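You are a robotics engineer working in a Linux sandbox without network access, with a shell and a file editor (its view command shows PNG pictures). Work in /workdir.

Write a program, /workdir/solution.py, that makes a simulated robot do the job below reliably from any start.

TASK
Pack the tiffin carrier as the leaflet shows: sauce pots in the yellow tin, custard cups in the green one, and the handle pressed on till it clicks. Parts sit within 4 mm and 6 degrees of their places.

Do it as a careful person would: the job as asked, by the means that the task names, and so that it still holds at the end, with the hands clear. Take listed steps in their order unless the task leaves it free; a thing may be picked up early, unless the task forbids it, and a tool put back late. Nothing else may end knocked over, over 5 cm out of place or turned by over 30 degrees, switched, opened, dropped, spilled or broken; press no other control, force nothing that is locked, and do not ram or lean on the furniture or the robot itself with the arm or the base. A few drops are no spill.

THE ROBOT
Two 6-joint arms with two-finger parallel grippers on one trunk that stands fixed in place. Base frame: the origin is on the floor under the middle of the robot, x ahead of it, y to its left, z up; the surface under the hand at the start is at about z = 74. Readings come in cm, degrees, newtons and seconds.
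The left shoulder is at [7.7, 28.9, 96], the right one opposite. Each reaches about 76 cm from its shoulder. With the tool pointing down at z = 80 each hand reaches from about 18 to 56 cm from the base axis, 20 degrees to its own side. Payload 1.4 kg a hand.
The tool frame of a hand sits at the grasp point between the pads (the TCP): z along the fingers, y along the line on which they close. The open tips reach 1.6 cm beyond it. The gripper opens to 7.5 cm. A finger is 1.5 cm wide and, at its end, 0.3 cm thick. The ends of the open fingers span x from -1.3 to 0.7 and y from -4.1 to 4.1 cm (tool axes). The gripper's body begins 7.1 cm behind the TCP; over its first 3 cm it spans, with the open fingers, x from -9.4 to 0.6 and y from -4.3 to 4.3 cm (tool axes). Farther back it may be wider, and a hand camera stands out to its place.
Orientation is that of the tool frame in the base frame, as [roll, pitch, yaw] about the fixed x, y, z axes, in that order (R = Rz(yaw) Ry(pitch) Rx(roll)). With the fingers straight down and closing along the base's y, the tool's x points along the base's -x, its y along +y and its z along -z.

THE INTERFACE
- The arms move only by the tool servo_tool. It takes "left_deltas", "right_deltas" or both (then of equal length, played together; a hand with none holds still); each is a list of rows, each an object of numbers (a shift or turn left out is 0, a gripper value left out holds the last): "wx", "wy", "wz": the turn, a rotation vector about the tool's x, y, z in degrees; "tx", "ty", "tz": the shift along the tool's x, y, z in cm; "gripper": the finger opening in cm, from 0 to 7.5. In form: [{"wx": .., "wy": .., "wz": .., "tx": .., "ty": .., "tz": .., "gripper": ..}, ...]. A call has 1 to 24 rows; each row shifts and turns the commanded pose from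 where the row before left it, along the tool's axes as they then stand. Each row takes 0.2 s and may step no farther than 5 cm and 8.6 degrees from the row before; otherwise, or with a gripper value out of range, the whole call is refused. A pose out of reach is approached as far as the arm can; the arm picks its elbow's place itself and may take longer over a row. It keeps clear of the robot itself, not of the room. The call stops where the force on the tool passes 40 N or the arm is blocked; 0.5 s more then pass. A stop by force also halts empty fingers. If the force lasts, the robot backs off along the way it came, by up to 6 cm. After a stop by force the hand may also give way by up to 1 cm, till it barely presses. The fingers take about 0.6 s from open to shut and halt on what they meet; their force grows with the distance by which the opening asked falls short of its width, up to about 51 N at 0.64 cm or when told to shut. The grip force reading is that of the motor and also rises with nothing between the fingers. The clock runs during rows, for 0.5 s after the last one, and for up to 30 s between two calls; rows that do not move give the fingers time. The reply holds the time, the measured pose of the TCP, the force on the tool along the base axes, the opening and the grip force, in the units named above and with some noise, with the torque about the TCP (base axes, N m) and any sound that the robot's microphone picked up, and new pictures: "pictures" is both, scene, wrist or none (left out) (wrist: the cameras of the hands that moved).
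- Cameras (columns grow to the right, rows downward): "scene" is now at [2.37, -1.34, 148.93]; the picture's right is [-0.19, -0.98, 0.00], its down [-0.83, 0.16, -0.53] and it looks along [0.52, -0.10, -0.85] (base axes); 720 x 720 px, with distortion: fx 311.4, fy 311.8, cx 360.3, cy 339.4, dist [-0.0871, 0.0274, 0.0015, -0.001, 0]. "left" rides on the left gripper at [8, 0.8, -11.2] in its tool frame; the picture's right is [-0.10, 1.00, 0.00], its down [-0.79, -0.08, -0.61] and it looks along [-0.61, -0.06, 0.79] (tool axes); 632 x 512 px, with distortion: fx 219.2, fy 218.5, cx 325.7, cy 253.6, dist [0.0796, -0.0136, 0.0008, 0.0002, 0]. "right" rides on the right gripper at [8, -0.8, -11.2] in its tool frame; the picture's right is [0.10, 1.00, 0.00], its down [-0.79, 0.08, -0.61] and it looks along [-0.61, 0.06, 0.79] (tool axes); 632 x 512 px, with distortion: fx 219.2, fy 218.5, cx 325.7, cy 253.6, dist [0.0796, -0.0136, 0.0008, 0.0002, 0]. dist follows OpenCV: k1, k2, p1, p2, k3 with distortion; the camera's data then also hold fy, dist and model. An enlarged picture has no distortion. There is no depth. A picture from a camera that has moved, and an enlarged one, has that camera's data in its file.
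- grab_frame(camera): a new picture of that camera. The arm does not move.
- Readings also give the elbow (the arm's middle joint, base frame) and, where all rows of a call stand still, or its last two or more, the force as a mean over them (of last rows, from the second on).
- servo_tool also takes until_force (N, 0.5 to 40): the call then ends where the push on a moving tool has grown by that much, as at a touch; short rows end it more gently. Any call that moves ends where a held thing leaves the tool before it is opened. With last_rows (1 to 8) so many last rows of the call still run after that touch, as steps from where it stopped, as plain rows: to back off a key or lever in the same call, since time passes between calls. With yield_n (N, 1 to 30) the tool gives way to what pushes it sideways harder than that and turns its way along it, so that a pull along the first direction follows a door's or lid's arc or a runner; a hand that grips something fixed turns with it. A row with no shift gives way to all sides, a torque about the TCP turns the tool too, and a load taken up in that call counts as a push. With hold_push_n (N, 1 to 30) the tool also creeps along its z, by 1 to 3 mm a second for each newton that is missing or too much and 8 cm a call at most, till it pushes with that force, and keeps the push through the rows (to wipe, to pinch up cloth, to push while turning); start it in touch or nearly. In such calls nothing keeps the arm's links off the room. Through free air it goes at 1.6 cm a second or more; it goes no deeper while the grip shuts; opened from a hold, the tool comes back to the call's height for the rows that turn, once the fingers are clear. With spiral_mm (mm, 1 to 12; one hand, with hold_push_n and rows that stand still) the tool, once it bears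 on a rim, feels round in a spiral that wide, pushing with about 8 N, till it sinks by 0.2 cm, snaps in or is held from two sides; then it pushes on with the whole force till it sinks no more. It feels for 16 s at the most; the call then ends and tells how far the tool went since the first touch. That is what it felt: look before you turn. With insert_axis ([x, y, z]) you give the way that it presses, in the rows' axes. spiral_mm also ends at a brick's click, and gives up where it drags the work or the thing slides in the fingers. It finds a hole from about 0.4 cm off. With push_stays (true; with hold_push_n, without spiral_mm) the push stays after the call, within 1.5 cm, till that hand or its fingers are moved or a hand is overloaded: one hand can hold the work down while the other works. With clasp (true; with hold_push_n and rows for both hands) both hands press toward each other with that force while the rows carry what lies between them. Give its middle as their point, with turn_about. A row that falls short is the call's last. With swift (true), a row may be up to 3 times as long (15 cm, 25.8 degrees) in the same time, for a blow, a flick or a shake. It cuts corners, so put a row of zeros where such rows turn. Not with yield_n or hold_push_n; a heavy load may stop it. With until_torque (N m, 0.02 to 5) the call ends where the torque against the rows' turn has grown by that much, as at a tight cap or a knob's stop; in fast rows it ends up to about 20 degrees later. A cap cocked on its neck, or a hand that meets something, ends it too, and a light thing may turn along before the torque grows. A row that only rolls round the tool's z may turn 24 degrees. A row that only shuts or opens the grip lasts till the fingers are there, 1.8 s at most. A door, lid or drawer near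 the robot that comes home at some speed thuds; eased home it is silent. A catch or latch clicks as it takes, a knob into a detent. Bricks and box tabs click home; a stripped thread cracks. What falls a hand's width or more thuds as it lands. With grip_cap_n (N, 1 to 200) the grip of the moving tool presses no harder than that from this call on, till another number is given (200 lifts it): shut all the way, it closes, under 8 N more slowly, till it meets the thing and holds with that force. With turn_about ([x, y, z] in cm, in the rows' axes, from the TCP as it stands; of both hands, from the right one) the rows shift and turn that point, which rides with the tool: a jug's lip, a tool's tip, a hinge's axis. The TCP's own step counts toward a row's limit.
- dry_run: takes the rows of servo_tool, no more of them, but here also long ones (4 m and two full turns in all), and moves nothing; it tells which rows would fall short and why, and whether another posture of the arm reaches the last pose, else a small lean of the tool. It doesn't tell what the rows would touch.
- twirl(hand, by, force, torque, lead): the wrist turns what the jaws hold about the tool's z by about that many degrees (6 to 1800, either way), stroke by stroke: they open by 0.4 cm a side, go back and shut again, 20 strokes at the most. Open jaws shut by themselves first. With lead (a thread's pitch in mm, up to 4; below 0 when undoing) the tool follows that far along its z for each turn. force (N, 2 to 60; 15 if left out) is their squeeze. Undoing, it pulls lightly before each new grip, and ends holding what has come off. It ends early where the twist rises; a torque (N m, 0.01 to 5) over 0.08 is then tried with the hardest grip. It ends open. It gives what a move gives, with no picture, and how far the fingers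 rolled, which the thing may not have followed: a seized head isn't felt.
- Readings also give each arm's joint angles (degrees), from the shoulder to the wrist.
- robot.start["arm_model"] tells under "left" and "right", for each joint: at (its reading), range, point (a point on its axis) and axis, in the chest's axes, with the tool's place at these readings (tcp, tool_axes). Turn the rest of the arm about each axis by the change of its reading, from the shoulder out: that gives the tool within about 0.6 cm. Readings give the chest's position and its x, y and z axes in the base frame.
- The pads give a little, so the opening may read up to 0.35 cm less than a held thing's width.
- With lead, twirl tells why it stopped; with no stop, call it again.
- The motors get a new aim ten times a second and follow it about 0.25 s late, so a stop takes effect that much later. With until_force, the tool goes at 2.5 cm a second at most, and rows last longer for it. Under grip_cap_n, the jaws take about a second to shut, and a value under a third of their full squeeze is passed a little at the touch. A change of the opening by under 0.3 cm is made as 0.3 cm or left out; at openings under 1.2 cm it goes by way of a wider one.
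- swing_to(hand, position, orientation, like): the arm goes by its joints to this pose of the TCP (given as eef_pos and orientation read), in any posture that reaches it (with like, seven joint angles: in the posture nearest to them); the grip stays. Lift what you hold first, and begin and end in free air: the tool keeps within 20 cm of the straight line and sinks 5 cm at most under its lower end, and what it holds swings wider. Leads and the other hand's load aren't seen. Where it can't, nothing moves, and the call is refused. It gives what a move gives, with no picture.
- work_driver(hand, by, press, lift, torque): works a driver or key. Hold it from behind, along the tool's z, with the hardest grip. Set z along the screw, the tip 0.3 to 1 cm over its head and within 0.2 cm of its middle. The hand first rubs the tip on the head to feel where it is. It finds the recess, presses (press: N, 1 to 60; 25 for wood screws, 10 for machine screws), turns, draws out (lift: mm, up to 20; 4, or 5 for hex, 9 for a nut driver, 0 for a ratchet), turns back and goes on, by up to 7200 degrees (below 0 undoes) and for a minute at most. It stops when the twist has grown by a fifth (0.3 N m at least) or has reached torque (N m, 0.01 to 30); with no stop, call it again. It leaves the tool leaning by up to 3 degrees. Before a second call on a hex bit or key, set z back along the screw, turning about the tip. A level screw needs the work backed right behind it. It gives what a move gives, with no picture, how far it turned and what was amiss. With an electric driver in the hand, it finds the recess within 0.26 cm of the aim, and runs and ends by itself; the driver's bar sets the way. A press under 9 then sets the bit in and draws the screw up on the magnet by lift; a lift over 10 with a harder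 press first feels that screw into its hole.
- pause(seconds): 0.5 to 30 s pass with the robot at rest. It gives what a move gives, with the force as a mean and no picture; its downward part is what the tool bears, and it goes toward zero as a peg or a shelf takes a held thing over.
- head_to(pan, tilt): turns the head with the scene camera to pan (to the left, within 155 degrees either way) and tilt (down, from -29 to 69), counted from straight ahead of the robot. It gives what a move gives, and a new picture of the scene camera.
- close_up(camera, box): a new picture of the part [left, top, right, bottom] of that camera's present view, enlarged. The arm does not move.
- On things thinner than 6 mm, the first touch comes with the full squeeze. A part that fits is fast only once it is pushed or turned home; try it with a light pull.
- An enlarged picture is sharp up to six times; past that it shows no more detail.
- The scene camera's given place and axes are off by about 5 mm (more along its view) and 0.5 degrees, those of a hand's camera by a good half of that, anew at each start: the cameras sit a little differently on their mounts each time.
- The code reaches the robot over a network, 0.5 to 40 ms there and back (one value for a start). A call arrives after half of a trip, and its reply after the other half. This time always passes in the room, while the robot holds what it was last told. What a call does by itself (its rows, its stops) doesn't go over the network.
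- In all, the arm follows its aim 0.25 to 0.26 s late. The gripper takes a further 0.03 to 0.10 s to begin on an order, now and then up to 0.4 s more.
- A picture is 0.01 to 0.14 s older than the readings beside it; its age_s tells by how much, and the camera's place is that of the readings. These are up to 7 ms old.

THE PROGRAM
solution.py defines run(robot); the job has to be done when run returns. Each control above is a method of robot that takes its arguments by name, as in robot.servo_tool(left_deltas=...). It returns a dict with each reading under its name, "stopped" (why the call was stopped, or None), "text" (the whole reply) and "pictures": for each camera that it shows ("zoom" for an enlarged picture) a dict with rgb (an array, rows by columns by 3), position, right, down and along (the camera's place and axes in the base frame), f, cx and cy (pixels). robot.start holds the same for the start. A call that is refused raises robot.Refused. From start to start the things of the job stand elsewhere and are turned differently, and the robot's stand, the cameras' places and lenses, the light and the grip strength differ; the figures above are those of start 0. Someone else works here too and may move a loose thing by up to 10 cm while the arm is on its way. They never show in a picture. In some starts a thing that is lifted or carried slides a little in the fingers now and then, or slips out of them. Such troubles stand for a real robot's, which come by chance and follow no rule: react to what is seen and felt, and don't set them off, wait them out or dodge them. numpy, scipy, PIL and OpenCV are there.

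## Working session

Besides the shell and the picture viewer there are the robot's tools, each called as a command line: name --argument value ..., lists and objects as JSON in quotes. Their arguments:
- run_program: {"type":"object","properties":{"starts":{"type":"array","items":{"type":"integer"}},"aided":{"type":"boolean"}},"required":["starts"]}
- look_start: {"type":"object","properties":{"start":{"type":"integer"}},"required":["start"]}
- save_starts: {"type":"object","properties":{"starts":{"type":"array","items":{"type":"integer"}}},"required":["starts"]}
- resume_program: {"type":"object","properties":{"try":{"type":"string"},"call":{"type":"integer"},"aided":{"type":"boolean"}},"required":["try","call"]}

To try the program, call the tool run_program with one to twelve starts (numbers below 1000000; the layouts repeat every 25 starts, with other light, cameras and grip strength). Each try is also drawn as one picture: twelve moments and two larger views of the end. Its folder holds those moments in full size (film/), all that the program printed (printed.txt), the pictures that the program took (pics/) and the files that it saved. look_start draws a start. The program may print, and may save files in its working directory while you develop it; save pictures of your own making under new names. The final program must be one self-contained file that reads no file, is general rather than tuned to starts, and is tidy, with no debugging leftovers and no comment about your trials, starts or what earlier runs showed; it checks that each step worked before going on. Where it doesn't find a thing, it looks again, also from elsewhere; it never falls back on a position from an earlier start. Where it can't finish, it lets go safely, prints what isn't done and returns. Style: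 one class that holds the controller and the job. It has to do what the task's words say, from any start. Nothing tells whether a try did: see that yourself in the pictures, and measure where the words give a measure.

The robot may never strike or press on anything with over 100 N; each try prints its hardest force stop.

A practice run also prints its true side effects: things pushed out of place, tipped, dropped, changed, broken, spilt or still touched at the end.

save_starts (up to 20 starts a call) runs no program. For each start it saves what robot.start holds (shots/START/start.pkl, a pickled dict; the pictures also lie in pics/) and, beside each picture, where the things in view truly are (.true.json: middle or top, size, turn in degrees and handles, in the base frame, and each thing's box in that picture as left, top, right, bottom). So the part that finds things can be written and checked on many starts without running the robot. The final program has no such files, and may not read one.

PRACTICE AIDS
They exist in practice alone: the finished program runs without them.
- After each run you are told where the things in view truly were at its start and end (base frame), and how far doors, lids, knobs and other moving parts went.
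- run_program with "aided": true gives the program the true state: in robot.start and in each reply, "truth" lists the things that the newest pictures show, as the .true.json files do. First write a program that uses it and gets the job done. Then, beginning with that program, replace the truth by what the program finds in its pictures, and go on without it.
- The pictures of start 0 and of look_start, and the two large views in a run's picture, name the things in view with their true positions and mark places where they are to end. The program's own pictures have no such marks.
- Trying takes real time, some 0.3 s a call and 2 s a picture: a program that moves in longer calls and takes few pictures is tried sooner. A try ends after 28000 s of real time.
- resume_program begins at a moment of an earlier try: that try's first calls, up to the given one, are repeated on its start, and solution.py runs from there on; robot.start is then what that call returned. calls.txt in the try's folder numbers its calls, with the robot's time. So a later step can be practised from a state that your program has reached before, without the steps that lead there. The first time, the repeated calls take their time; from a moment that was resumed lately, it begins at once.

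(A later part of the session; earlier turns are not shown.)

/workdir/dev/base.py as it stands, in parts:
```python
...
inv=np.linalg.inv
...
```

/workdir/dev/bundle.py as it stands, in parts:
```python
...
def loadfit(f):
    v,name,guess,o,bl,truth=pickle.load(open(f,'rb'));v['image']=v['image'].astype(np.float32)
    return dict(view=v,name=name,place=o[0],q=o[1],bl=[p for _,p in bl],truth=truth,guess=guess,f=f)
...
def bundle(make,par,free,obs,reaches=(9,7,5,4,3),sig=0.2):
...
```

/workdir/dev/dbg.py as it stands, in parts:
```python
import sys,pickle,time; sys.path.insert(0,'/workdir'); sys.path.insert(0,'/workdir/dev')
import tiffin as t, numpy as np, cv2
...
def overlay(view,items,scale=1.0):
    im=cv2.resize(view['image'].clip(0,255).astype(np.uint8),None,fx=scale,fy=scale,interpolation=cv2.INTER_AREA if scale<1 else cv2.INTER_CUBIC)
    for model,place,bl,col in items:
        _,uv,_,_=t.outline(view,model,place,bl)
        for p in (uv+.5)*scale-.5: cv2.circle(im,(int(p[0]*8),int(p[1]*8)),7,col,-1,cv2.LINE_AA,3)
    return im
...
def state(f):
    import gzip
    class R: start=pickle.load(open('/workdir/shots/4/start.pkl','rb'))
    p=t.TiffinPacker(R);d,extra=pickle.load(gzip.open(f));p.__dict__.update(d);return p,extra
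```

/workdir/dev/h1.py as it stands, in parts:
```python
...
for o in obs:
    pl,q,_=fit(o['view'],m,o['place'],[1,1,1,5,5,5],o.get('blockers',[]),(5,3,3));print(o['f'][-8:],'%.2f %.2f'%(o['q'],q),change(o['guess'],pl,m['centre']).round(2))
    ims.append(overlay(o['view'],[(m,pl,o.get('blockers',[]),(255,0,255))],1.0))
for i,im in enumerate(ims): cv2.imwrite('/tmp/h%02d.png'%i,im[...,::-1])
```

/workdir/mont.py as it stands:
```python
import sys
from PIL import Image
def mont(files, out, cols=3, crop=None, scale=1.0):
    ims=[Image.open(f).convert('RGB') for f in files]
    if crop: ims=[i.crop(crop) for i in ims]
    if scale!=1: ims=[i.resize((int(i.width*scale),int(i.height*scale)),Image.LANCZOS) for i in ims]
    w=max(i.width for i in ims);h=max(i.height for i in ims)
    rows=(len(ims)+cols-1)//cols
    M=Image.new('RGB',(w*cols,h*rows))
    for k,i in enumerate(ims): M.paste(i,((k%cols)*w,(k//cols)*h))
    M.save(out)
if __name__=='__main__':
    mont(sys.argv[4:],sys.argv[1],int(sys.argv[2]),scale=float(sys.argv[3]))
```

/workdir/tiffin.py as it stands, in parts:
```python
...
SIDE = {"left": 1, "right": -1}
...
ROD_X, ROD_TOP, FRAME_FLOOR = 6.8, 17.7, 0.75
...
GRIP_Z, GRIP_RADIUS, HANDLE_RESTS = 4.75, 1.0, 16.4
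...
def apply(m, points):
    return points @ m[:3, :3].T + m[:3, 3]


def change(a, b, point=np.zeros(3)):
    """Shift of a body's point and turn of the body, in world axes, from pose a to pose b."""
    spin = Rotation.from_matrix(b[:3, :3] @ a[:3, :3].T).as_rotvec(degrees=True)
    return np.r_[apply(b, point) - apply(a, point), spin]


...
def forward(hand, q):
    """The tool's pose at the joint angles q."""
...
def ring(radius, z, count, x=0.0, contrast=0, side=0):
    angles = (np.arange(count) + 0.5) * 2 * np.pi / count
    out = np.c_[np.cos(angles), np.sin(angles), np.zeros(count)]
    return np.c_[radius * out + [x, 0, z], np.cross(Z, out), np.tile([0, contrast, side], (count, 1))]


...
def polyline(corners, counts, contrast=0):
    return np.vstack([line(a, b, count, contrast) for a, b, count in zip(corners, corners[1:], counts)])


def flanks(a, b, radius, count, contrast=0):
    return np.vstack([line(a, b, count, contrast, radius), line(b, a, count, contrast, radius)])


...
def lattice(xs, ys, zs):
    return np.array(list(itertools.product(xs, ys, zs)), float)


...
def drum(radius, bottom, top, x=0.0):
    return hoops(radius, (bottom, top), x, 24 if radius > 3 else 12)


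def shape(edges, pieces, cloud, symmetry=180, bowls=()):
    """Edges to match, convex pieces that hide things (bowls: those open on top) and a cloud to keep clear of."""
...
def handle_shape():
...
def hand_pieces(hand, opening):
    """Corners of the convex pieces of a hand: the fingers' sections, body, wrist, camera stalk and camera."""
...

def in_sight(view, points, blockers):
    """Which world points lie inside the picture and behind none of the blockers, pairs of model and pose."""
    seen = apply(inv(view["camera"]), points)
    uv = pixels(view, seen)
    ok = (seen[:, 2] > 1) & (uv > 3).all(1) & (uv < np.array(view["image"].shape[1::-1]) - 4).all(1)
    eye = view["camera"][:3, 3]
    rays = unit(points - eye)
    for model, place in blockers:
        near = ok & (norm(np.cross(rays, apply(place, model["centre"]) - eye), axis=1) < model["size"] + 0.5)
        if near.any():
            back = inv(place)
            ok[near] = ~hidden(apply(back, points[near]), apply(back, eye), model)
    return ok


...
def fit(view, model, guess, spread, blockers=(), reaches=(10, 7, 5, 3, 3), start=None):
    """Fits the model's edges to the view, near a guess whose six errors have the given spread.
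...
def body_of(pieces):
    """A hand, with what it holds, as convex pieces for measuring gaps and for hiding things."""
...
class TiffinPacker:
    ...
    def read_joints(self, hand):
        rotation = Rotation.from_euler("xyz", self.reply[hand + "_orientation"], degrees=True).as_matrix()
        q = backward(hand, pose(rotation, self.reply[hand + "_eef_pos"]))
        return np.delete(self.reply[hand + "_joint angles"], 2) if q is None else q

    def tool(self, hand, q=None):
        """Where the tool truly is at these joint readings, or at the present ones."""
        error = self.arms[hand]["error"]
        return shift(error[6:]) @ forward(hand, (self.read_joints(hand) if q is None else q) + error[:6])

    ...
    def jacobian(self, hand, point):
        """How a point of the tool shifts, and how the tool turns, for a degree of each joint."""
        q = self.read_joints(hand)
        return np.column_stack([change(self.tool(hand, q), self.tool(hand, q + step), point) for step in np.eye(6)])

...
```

```bash
cd /workdir; grep -h heard runs/*/log.txt | sort | uniq -c; awk '$1>=305 && $1<=345' runs/019_start4/log.txt | grep -v " err " | cut -c1-200; echo; awk '$1>=190 && $1<=235' runs/019_start1/log.txt | grep -v " err " | cut -c1-200
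```

```text
      1    TEXT heard: snap
      1    TEXT heard: thud
      2    TEXT heard: thud, thud
305   376s   fit#130 scene frame q0.67 d [-0.02 -0.01 -0.01 -0.   -0.04  0.1 ]  [-0.  -0.5 -0. ] 0
305   376s   fit#131 scene green tin q0.90 d [ 0.01 -0.08  0.   -0.    0.1  -0.02]  [-0.2 -0.5  0.1] 0
305   376s PACKED green tin [ 0.07 -0.03  9.75] true [([0.13, 0.05, 12.3], 0)]
305   376s PLAN first cup right grasp [-0.   0.   2.9] lean 8 direct [44.5 -8.3 84.5] yaw -64 cost 0.1 1.5s
307   383s   travel right [ 33.2 -43.   80.7] rest [ 0.5  0.1  0.  -0.3  0.   1. ] q [-25.  33. 105.  49.  89.  -8.]
308   383s   fit#132 hand first cup q0.73 d [-0.22  0.04 -0.14 -0.44  0.81  0.  ] 
309   384s   settle 1 from [ 0.3   0.17 -2.14 -0.35  0.49  1.02] to [ 0.06 -0.09 -0.04  0.21 -0.08 -0.18] fr [1.  1.2 0.8 1.  1.2 1.3]
310   384s   fit#133 hand first cup q0.73 d [ 0.02 -0.08  0.02 -0.69  0.28  0.  ] 
311   386s   straight rest [ 0.16  0.01  0.    0.1  -0.49 -0.09] open 5.64 grip 0.3
312   386s   fit#134 hand first cup q0.74 d [-0.09 -0.07  0.01 -0.41  0.41 -0.  ] 
313   387s   settle 1 from [ 0.09 -0.04 -0.4   0.01 -0.35 -0.15] to [-0.04  0.11  0.06  0.09 -0.06 -0.05] fr [1.  1.2 0.8 1.  1.2 1.3]
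315   391s   straight rest [-0.06 -0.   -0.05 -0.1   0.02 -0.09] open 4.06 grip 13.6
316   391s   fit#135 hand first cup q0.76 d [-0.09 -0.08  0.12  0.31  1.3   0.  ] 
318   400s   travel right [ 46.8 -13.   92.6] rest [ 0.3 -0.3  0.3 -0.  -0.5 -0.2] q [ 31.  41.  64.  76.  95. -85.]
319   400s   fit#136 scene frame q0.75 d [-0.   -0.    0.    0.    0.04 -0.  ]  [-0.1 -0.5 -0. ] 0
320   400s   fit#137 hand first cup q0.72 d [ 0.01 -0.02  0.03 -0.38  0.02  0.  ] 
321   400s   fit#138 hand frame q0.73 d [ 0.03  0.11  0.13  0.42 -0.08  0.16] 
321   400s   fit#139 scene first cup q0.00 d [0. 0. 0. 0. 0. 0.]  [-0.2 -0.6 -0. ]
323   402s   settle 2 from [ 0.33 -0.19  0.36  0.75 -0.58 -0.1 ] to [-0.19 -0.04 -0.12  1.08  0.81  0.48] fr [1.  1.2 0.9 1.  1.2 1.2]
324   402s   fit#140 scene frame q0.75 d [ 0.  0. -0.  0. -0. -0.]  [-0.1 -0.5 -0. ] 0
325   402s   fit#141 hand first cup q0.77 d [-0.    0.   -0.01  0.11  0.01 -0.  ] 
326   402s   fit#142 hand frame q0.74 d [ 0.01  0.03  0.01  0.1  -0.   -0.05] 
326   402s   fit#143 scene first cup q0.00 d [0. 0. 0. 0. 0. 0.]  [-0.2 -0.5 -0. ]
327   402s   fit#144 scene frame q0.75 d [ 0. -0. -0. -0.  0. -0.]  [-0.1 -0.5 -0. ] 0
328   402s   fit#145 hand first cup q0.77 d [-0.    0.   -0.    0.01  0.   -0.  ] 
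329   402s   fit#146 hand frame q0.74 d [ 0.    0.01  0.01  0.05  0.01 -0.02] 
329   402s   fit#147 scene first cup q0.00 d [0. 0. 0. 0. 0. 0.]  [-0.2 -0.5 -0.1]
333   408s   settle 4 from [-0.18 -0.03 -4.61  1.04  0.78  0.45] to [ 0.05  0.03  0.03  0.08 -0.27 -0.48] fr [1.  1.3 0.9 1.  1.2 1.2]
334   408s   fit#148 scene frame q0.76 d [-0.    0.    0.01  0.01 -0.    0.01]  [-0.1 -0.5 -0. ] 0
335   408s   fit#149 hand first cup q0.70 d [-0.02  0.04 -0.06  0.71  0.14 -0.01] 
336   408s   fit#150 hand frame q0.68 d [-0.01  0.06  0.1   0.02 -0.05  0.08] 
336   408s   fit#151 scene first cup q0.00 d [0. 0. 0. 0. 0. 0.]  [-0.3 -0.5 -0.1]
337   409s   straight rest [-0.08 -0.16 -0.18 -0.44  0.16 -0.34] open 4.06 grip 13.9
339   412s   straight rest [ 0.15  0.08  0.04  0.13 -0.04  0.21] open 4.86 grip 0.0
341   421s   travel right [ 21.2 -45.7 107.4] rest [-0.  -0.1 -0.6  0.5  0.5 -0.4] q [-45. -14.  93.  83.  90.  -0.]
343   421s SURVEY missing [] table 73.94 handle [-0.2 -0.6 -0.1] -0; frame [-0.  -0.5  0. ] 0
344   421s   fit#152 scene frame q0.79 d [-0.01 -0.01 -0.02  0.01  0.03  0.04]  [-0.1 -0.5 -0. ] 0
344   421s   fit#153 scene first cup q0.80 d [ 0.25  0.45 -0.05  0.14  0.48 -0.  ]  [-0.3 -0.5 -0. ]
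344   421s NOT PACKED first cup [0. 0. 0.] true [([2.5, 0.56, 11.8], 0)]
344   421s PLAN first cup right grasp [-0.   0.   2.9] lean 8 direct [44.5 -8.3 84.5] yaw -64 cost 5.9 1.7s

191   264s   travel right [44.  -9.7 88.6] rest [ 0.1  0.  -0.2 -0.2  0.3 -0. ] q [ 31.  41.  69.  73.  82. -94.]
192   264s   fit#74 scene frame q0.77 d [-0.02 -0.01 -0.01 -0.01  0.03 -0.02]  [-0.3 -0.3  0.1] -0
193   264s   fit#75 hand first pot q0.78 d [-0.    0.   -0.01 -0.07 -0.12 -0.  ] 
194   264s   fit#76 hand frame q0.75 d [ 0.15  0.07  0.11  0.33 -0.17  0.2 ] 
194   264s   fit#77 scene first pot q0.00 d [0. 0. 0. 0. 0. 0.]  [-0.4 -0.3 -0. ]
195   264s   fit#78 scene frame q0.78 d [ 0.  0.  0. -0.  0.  0.]  [-0.3 -0.3  0.1] -0
196   264s   fit#79 hand first pot q0.82 d [ 0. -0. -0.  0.  0. -0.] 
197   264s   fit#80 hand frame q0.74 d [-0.    0.   -0.   -0.04  0.12  0.07] 
197   264s   fit#81 scene first pot q0.00 d [0. 0. 0. 0. 0. 0.]  [-0.4 -0.3 -0. ]
203   271s   settle 6 from [ 0.2   0.07 -4.61  0.16  0.31  0.2 ] to [ 0.12  0.05  0.36 -0.05 -0.43  0.2 ] fr [1.  1.  1.  1.  1.2 1.2]
204   271s   fit#82 scene frame q0.77 d [ 0.    0.   -0.   -0.01  0.    0.01]  [-0.3 -0.3  0.1] -0
205   271s   fit#83 hand first pot q0.76 d [-0.03  0.02 -0.02  0.21  0.66 -0.  ] 
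206   271s   fit#84 hand frame q0.64 d [-0.06  0.03  0.04  0.31 -0.41 -0.24] 
206   271s   fit#85 scene first pot q0.00 d [0. 0. 0. 0. 0. 0.]  [-0.5 -0.3 -0.1]
208   274s   settle 2 from [ 0.08  0.06  0.42 -0.12 -1.23  0.09] to [-0.05  0.02 -0.06 -0.43 -0.6   0.1 ] fr [1.  1.  1.  1.  1.2 1.2]
209   274s   fit#86 scene frame q0.76 d [-0.   -0.   -0.    0.   -0.01 -0.01]  [-0.3 -0.3  0.1] -0
210   274s   fit#87 hand first pot q0.80 d [ 0.01  0.01 -0.01  0.38 -0.52 -0.01] 
211   274s   fit#88 hand frame q0.68 d [-0.   -0.02 -0.01  0.14 -0.33 -0.07] 
211   274s   fit#89 scene first pot q0.00 d [0. 0. 0. 0. 0. 0.]  [-0.4 -0.3 -0.1]
212   276s   straight rest [-0.21 -0.08 -0.71 -0.26  0.65  0.03] open 4.06 grip 13.4
214   278s   straight rest [ 0.1   0.09  0.29  0.37 -0.71 -0.01] open 4.88 grip 0.2
216   288s   travel right [ 21.1 -46.2 107.4] rest [-0.1  0.4 -0.6  2.1  1.3 -0.1] q [-45. -15.  94.  81.  90.  -0.]
218   288s SURVEY missing [] table 74.05 handle [-0.2 -0.5 -0.2] -1; frame [-0.3 -0.3  0.1] -0
219   288s   fit#90 scene frame q0.82 d [-0.02 -0.01  0.   -0.02  0.02  0.01]  [-0.3 -0.3  0.1] -0
219   288s   fit#91 scene first pot q0.74 d [ 0.44  0.09  0.   -0.64 -2.52  0.01]  [-0.5 -0.3  0.2]
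219   288s NOT PACKED first pot [0. 0. 0.] true [([-2.84, -0.58, 7.4], 0)]
219   288s PLAN first pot left grasp [-0.6  0.   3.1] lean 37 relay [28.4 -2.  74. ] yaw 0 cost 8.8 4.1s
222   302s   travel left [43.7 -8.9 86.9] rest [ 0.   0.4 -0.4  0.2  0.2  3. ] q [44. 45. 73. 30. 88. -4.]
223   302s   fit#92 hand first pot q0.52 d [ 0.1  -0.01 -0.11 -0.9   0.58 -0.05] 
223   302s TROUBLE the first pot is not where it was
225   311s   travel left [ 20.3  46.6 108. ] rest [ 0.1 -0.1 -0.1 -1.3  0.4 -2.2] q [-44. -15.  95.  81.  92.   2.]
227   311s SURVEY missing [] table 74.05 handle [-0.2 -0.5 -0.2] -1; frame [-0.3 -0.3  0.1] -0
228   311s   fit#93 scene frame q0.81 d [-0.02 -0.01  0.   -0.02  0.02  0.02]  [-0.3 -0.3  0.1] -0
228   311s   fit#94 scene first pot q0.75 d [ 0.44  0.09 -0.   -0.8  -2.47  0.01]  [-0.5 -0.3  0.2]
228   311s NOT PACKED first pot [0. 0. 0.] true [([-2.84, -0.58, 7.4], 0)]
228   311s PLAN first pot right grasp [-0.6  0.   3.1] lean 37 relay [26.4  2.  74. ] yaw 0 cost 9.3 4.0s
230   322s   travel right [43.7 -8.9 86.9] rest [ 0.5 -0.4 -0.2 -0.5 -0.8 -0. ] q [ 38.  36.  84.  55. 126.  76.]
231   322s   fit#95 hand first pot q0.53 d [ 0.04  0.2  -0.16 -1.01  0.34 -0.05] 
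231   322s TROUBLE the first pot is not where it was
233   330s   travel right [ 21.1 -46.2 107.4] rest [ 0.3  0.2 -0.2  1.1 -0.1 -0.1] q [-45. -15.  94.  82.  91.  -1.]
235   330s SURVEY missing [] table 74.05 handle [-0.2 -0.4 -0.1] -1; frame [-0.3 -0.3  0.1] -0
```

```bash
cd /workdir; cat > /tmp/a.py <<'EOF'
import sys; sys.path.insert(0,'/workdir/dev')
from dbg import *
from tiffin import *
p,_=state('runs/022_start4/s518_gripped.pkz');hand='right'
q0=p.read_joints(hand);pl=p.places['handle'];pt=apply(inv(p.tool(hand)),apply(pl,Z*GRIP_Z));J=p.jacobian(hand,pt)
KP=np.array([45,27,70,6,6,4.5]);dq=np.degrees(-J[2]*57.3/100/KP);print('q',q0,'dq/unit',dq,'lead',p.arms[hand]['aim']-q0)
D=[(0,[0]*6,[2.4,-.6,3.9],[.04,.08,.03]),(3,[.1,.1,.2,-.2,0,.1],[-3.1,-2.1,7.7],[.02,.12,.07]),(6,[.1,.8,-.6,.5,.1,.3],[-6.7,-4.6,13.3],[.16,-.11,.06]),(9,[.1,1.7,-1.5,1.5,.1,.4],[-6.8,-3.8,21.6],[.19,-.03,.07]),(12,[.1,2.3,-1.1,1.5,.2,.5],[-6,-3.2,25.5],[.21,-.1,.21])]
for F,d,f,T in D:
    q=q0+d;Jt=np.column_stack([change(forward(hand,q),forward(hand,q+s*.01))/.01 for s in np.eye(6)])
    tau=-(Jt[:3].T@f*.573+Jt[3:].T@T);lead=p.arms[hand]['aim']+dq*F-q
    print(F,'lead',lead.round(2),'tau',tau.round(2),'kp',(tau/np.radians(lead)).round(0))
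EOF
python3 /tmp/a.py; sed -n '1,30p' dev/id2.py | cut -c1-200
```

```text
q [ 26.06  29.38  70.91  69.76  73.82 -90.17] dq/unit [-0.    0.89  0.24  0.35  0.04  0.08] lead [ 0.3   0.89  1.29 -1.17  0.15  0.72]
0 lead [ 0.3   0.89  1.29 -1.17  0.15  0.72] tau [ 0.69  1.59  1.52  0.57 -0.18  0.11] kp [130. 103.  67. -28. -70.   9.]
3 lead [0.2  3.45 1.8  0.08 0.29 0.87] tau [ 0.14  3.17  1.32 -0.67  0.03 -0.08] kp [  41.   53.   42. -457.    5.   -5.]
6 lead [0.2  5.41 3.31 0.44 0.32 0.92] tau [ 0.43  5.81  2.21 -1.26 -0.04 -0.17] kp [ 123.   62.   38. -165.   -8.  -10.]
9 lead [0.2  7.17 4.92 0.49 0.45 1.07] tau [ 0.08  9.23  4.53 -1.03  0.18 -0.13] kp [  24.   74.   53. -120.   23.   -7.]
12 lead [0.2  9.23 5.23 1.54 0.49 1.22] tau [-0.13 10.87  5.8  -0.69  0.22  0.08] kp [-38.  67.  64. -26.  26.   4.]
import sys; sys.path.insert(0,'/workdir/dev')
from base import *
log=pickle.load(open(f'runs/007_start0/log.pkl','rb'))
h='right'
for q,s,r in log[:24]:
    qr=ik(pose_of(r,h),h,False);print(np.round(q).astype(int),s,(q-qr)*s,r[h+'_mean force'])
```

```bash
cd /workdir; cat dev/m1.py; python3 dev/m1.py 'runs/019*' start1 197 214;  python3 dev/m1.py 'runs/019*' start4 329 339
```

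```text
from dbg import *
import glob
D=[]
for f in sorted(glob.glob(sys.argv[1]+'/moves.pkl')):
    for n,hand,held,L,(a0,w0,r0),path,(a1,w1,r1) in pickle.load(open(f,'rb')):
        if abs(r1-path[-1]).max()>6: continue
        D.append((f,n,hand,held,L,a0,w0,r0,path[-1],a1,w1,r1))
for d in D:
    if d[0].endswith(sys.argv[2]+'/moves.pkl') and int(sys.argv[3])<=d[1]<=int(sys.argv[4]):
        f,n,hand,held,L,a0,w0,r0,tg,a1,w1,r1=d
        print(n,hand[0],held,L,'want',tg-r0,'got',r1-r0,'daim',a1-a0,'lead',a1-r1)
198 r first pot 4 want [-0.16  2.89  5.72 -8.36 -0.29 -0.37] got [-0.16  3.07  5.2  -7.9  -0.16 -0.41] daim [-0.16  2.89  7.52 -8.36 -0.29 -0.37] lead [-0.45  1.35  0.3  -0.84 -0.52 -0.66]
199 r first pot 1 want [ 0.    0.12  0.    0.   -0.12  0.  ] got [ 0.   -0.08  0.22 -0.43 -0.02 -0.06] daim [ 0.    0.12  0.    0.   -0.12  0.  ] lead [-0.45  1.55  0.08 -0.41 -0.62 -0.6 ]
200 r first pot 1 want [ 0.    0.    0.19  0.   -0.09  0.2 ] got [-0.05  0.15  0.1   0.01 -0.3   0.39] daim [ 0.    0.    0.19  0.   -0.09  1.5 ] lead [-0.4   1.41  0.17 -0.42 -0.41  0.5 ]
201 r first pot 1 want [ 0.    0.    0.    0.    0.   -0.18] got [-0.02  0.17 -0.08  0.14 -0.08 -0.15] daim [ 0.    0.    0.    0.    0.   -1.36] lead [-0.38  1.24  0.26 -0.56 -0.33 -0.7 ]
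202 r first pot 1 want [ 0.   -0.25  0.    0.    0.    0.  ] got [-0.03 -0.07  0.12 -0.15 -0.01 -0.01] daim [ 0.   -2.48  0.    0.    0.    0.  ] lead [-0.35 -1.17  0.14 -0.41 -0.33 -0.69]
203 r first pot 1 want [ 0.   -0.24  0.    0.    0.    0.  ] got [ 0.01 -0.06  0.49 -0.33  0.01 -0.  ] daim [ 0.   -0.24  0.    0.    0.    0.  ] lead [-0.37 -1.35 -0.36 -0.08 -0.33 -0.69]
207 r first pot 1 want [ 0.   -0.56  0.    0.    0.    0.  ] got [-0.06 -0.12 -0.05  0.08 -0.   -0.05] daim [ 0.   -0.56  0.    0.    0.    0.  ] lead [-0.3  -1.79 -0.31 -0.16 -0.33 -0.64]
208 r first pot 1 want [ 0.   -0.42  0.    0.    0.   -0.08] got [ 0.04 -0.59  0.14 -0.16  0.06  0.04] daim [ 0.   -0.42  0.    0.    0.   -0.08] lead [-0.35 -1.62 -0.45 -0.01 -0.38 -0.76]
212 r first pot 3 want [ 0.32  0.77  0.98 -1.55  0.74  0.28] got [ 0.31  0.11  0.46 -1.07  0.86  0.31] daim [ 0.94  3.1   0.98 -1.55  2.14  1.48] lead [ 0.28  1.37  0.07 -0.49  0.89  0.41]
214 r None 6 want [-0.   -1.76 -4.72  6.48  0.    0.  ] got [-0.05 -1.1  -5.16  7.06 -0.04 -0.06] daim [ 0.   -4.08 -6.53  7.78  0.    0.  ] lead [ 0.31 -1.61 -1.31  0.24  0.84  0.45]
330 r first cup 4 want [-0.37  0.54  9.29 -9.8  -1.29 -0.83] got [-0.4   0.57  9.05 -9.25 -1.36 -1.03] daim [-0.37  0.54  9.29 -9.8  -2.7  -2.  ] lead [-0.49  0.91  1.54 -1.6  -0.54 -0.5 ]
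331 r first cup 1 want [ 0.    0.    0.    0.    0.   -0.42] got [ 0.03  0.04  0.25 -0.31 -0.   -0.17] daim [ 0.    0.    0.    0.    0.   -0.42] lead [-0.52  0.87  1.29 -1.29 -0.54 -0.75]
332 r first cup 1 want [ 0.    0.    0.    0.    0.   -0.23] got [-0.01  0.05 -0.04 -0.01 -0.   -0.01] daim [ 0.    0.    0.    0.    0.   -0.23] lead [-0.51  0.82  1.33 -1.28 -0.54 -0.97]
333 r first cup 1 want [ 0.   -0.15  0.    0.    0.    0.  ] got [-0.01 -0.12  0.06 -0.05  0.01 -0.12] daim [ 0.   -2.87  0.    0.    0.    0.  ] lead [-0.5  -1.93  1.27 -1.23 -0.55 -0.85]
337 r first cup 2 want [ 0.3   0.57  0.86 -1.45  0.74  0.7 ] got [ 0.32  0.37  0.7  -1.5   0.44  0.37] daim [ 0.92  3.31  0.86 -1.45  2.16  1.86] lead [ 0.1   1.01  1.42 -1.18  1.16  0.64]
339 r None 6 want [ 0.   -1.21 -6.12  7.33  0.    0.  ] got [ 0.04 -1.48 -5.55  7.16  0.09  0.26] daim [ 0.   -3.95 -7.69  8.63  0.    0.  ] lead [ 0.07 -1.57 -0.75  0.28  0.48  0.3 ]
```

```bash
cd /workdir; cat > dev/h2.py <<'EOF'
from bundle import *
from tiffin import *
def make(p):
    edges=[ring(5.4,p['fz'],50,contrast=-1,side=1)];pieces=[drum(5.38,0,.55)]
    for s in (-1,1):
        tab = np.array([[5.6, -1.07, 0.42], [7.87, -1.07, 0.42], [7.87, 1.07, 0.42], [5.6, 1.07, 0.42]]) * [s, s, 1]
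        edges += [polyline(tab, (6, 6, 6), contrast=-1),flanks([s * ROD_X, 0, 1], [s * ROD_X, 0, 16], 0.28, 30),ring(p['tr'], p['top'], 8, s * ROD_X, side=-1)]
        pieces += [drum(0.25, 0, 17.4, s * ROD_X)]
    for k in range(3):
        z=p['z0']+k*p['pitch']
        edges+=[ring(p['r1'],z+p['b1'],50,contrast=1,side=1),ring(p['r2'],z+p['b2'],50,contrast=-1,side=1),flanks([0,0,z+.8],[0,0,z+4.4],p['r3'],8)]
        pieces.append(drum(5.42,z+.5,z+5))
        for s in (-1,1):
            edges += [ring(1.1, z+4.22, 24, s * ROD_X), ring(0.43, z+4.22, 16, s * ROD_X, contrast=1),ring(1.1, z+3.24, 12, s * ROD_X, side=1)]
            pieces.append(drum(1.1, z+3.24, z+4.22, s * ROD_X))
    edges+=[ring(p['lr'],p['lz'],50,contrast=-1,side=-1),ring(p['kr'],p['kz'],24,contrast=1,side=-1),ring(p['kb'],p['kbz'],24,contrast=1,side=1),flanks([0,0,15.7],[0,0,16.9],p['kf'],6)]
    pieces+=[drum(.9,15,17.1),drum(5.3,14.5,14.9)]
    return shape(edges,pieces,[lattice((-7.8,7.8),(-5.5,5.5),(0,17.7))])
par=dict(fz=.55,top=17.45,tr=.2,z0=.75,pitch=4.5,r1=5.52,b1=4.8,r2=5.5,b2=5.0,r3=5.5,lr=5.5,lz=15.05,kr=1.07,kz=17.1,kb=1.0,kbz=15.5,kf=1.04)
obs=[]
for d,ks in (('020',(6,21,26,31,33)),('022',(7,11,15,17))):
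  for k in ks:
    o=loadfit('runs/%s_start4/f%03d.pkl'%(d,k));bl=o['bl']
    o['blockers']=[(body_of(hand_pieces(h,2.0)),p) for h,p in zip(SIDE,bl[:2])]+[(handle_shape(),bl[-1])]
    obs.append(o)
par=bundle(make,par,[k for k in par if k not in('fz','tr')],obs,reaches=(12,9,9,7,7,5,4,3,3))
m=make(par);ims=[]
for i,o in enumerate(obs):
    pl,q,_=fit(o['view'],m,o['place'],[1,1,1,5,5,5],o.get('blockers',[]),(5,3,3));print(o['f'][-8:],'%.2f %.2f'%(o['q'],q),change(o['guess'],pl,m['centre']).round(2))
    cv2.imwrite('/tmp/h%02d.png'%i,overlay(o['view'],[(m,pl,o.get('blockers',[]),(255,0,255))],1.5)[...,::-1])
EOF
python3 dev/h2.py; python3 mont.py /tmp/m.png 2 0.8 /tmp/h01.png /tmp/h05.png /tmp/h08.png
```

```text
{'fz': 0.55, 'top': 17.365, 'tr': 0.2, 'z0': 0.809, 'pitch': 4.461, 'r1': 5.532, 'b1': 4.791, 'r2': 5.486, 'b2': 4.956, 'r3': 5.495, 'lr': 5.529, 'lz': 15.013, 'kr': 1.072, 'kz': 17.102, 'kb': 1.031, 'kbz': 15.449, 'kf': 1.01}
f006.pkl 0.62 0.88 [-0.12 -0.03  0.13  0.01  0.1  -0.1 ]
f021.pkl 0.43 0.74 [-0.24  0.17  0.48 -0.31  0.65 -0.04]
f026.pkl 0.44 0.71 [-0.23  0.16  0.48 -0.3   0.65 -0.06]
f031.pkl 0.42 0.79 [-0.1  -0.    0.62 -0.64  0.45 -0.18]
f033.pkl 0.59 0.82 [-0.06 -0.04  0.06  0.04  0.13 -0.16]
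f007.pkl 0.41 0.77 [-0.37  0.05 -0.24  0.31  0.08  0.41]
f011.pkl 0.45 0.75 [-0.19  0.08 -0.13  0.42  0.26  0.28]
f015.pkl 0.46 0.71 [-0.01  0.12  0.16  0.58 -0.23  0.22]
f017.pkl 0.63 0.79 [-0.02 -0.02  0.05  0.14 -0.05 -0.19]
```

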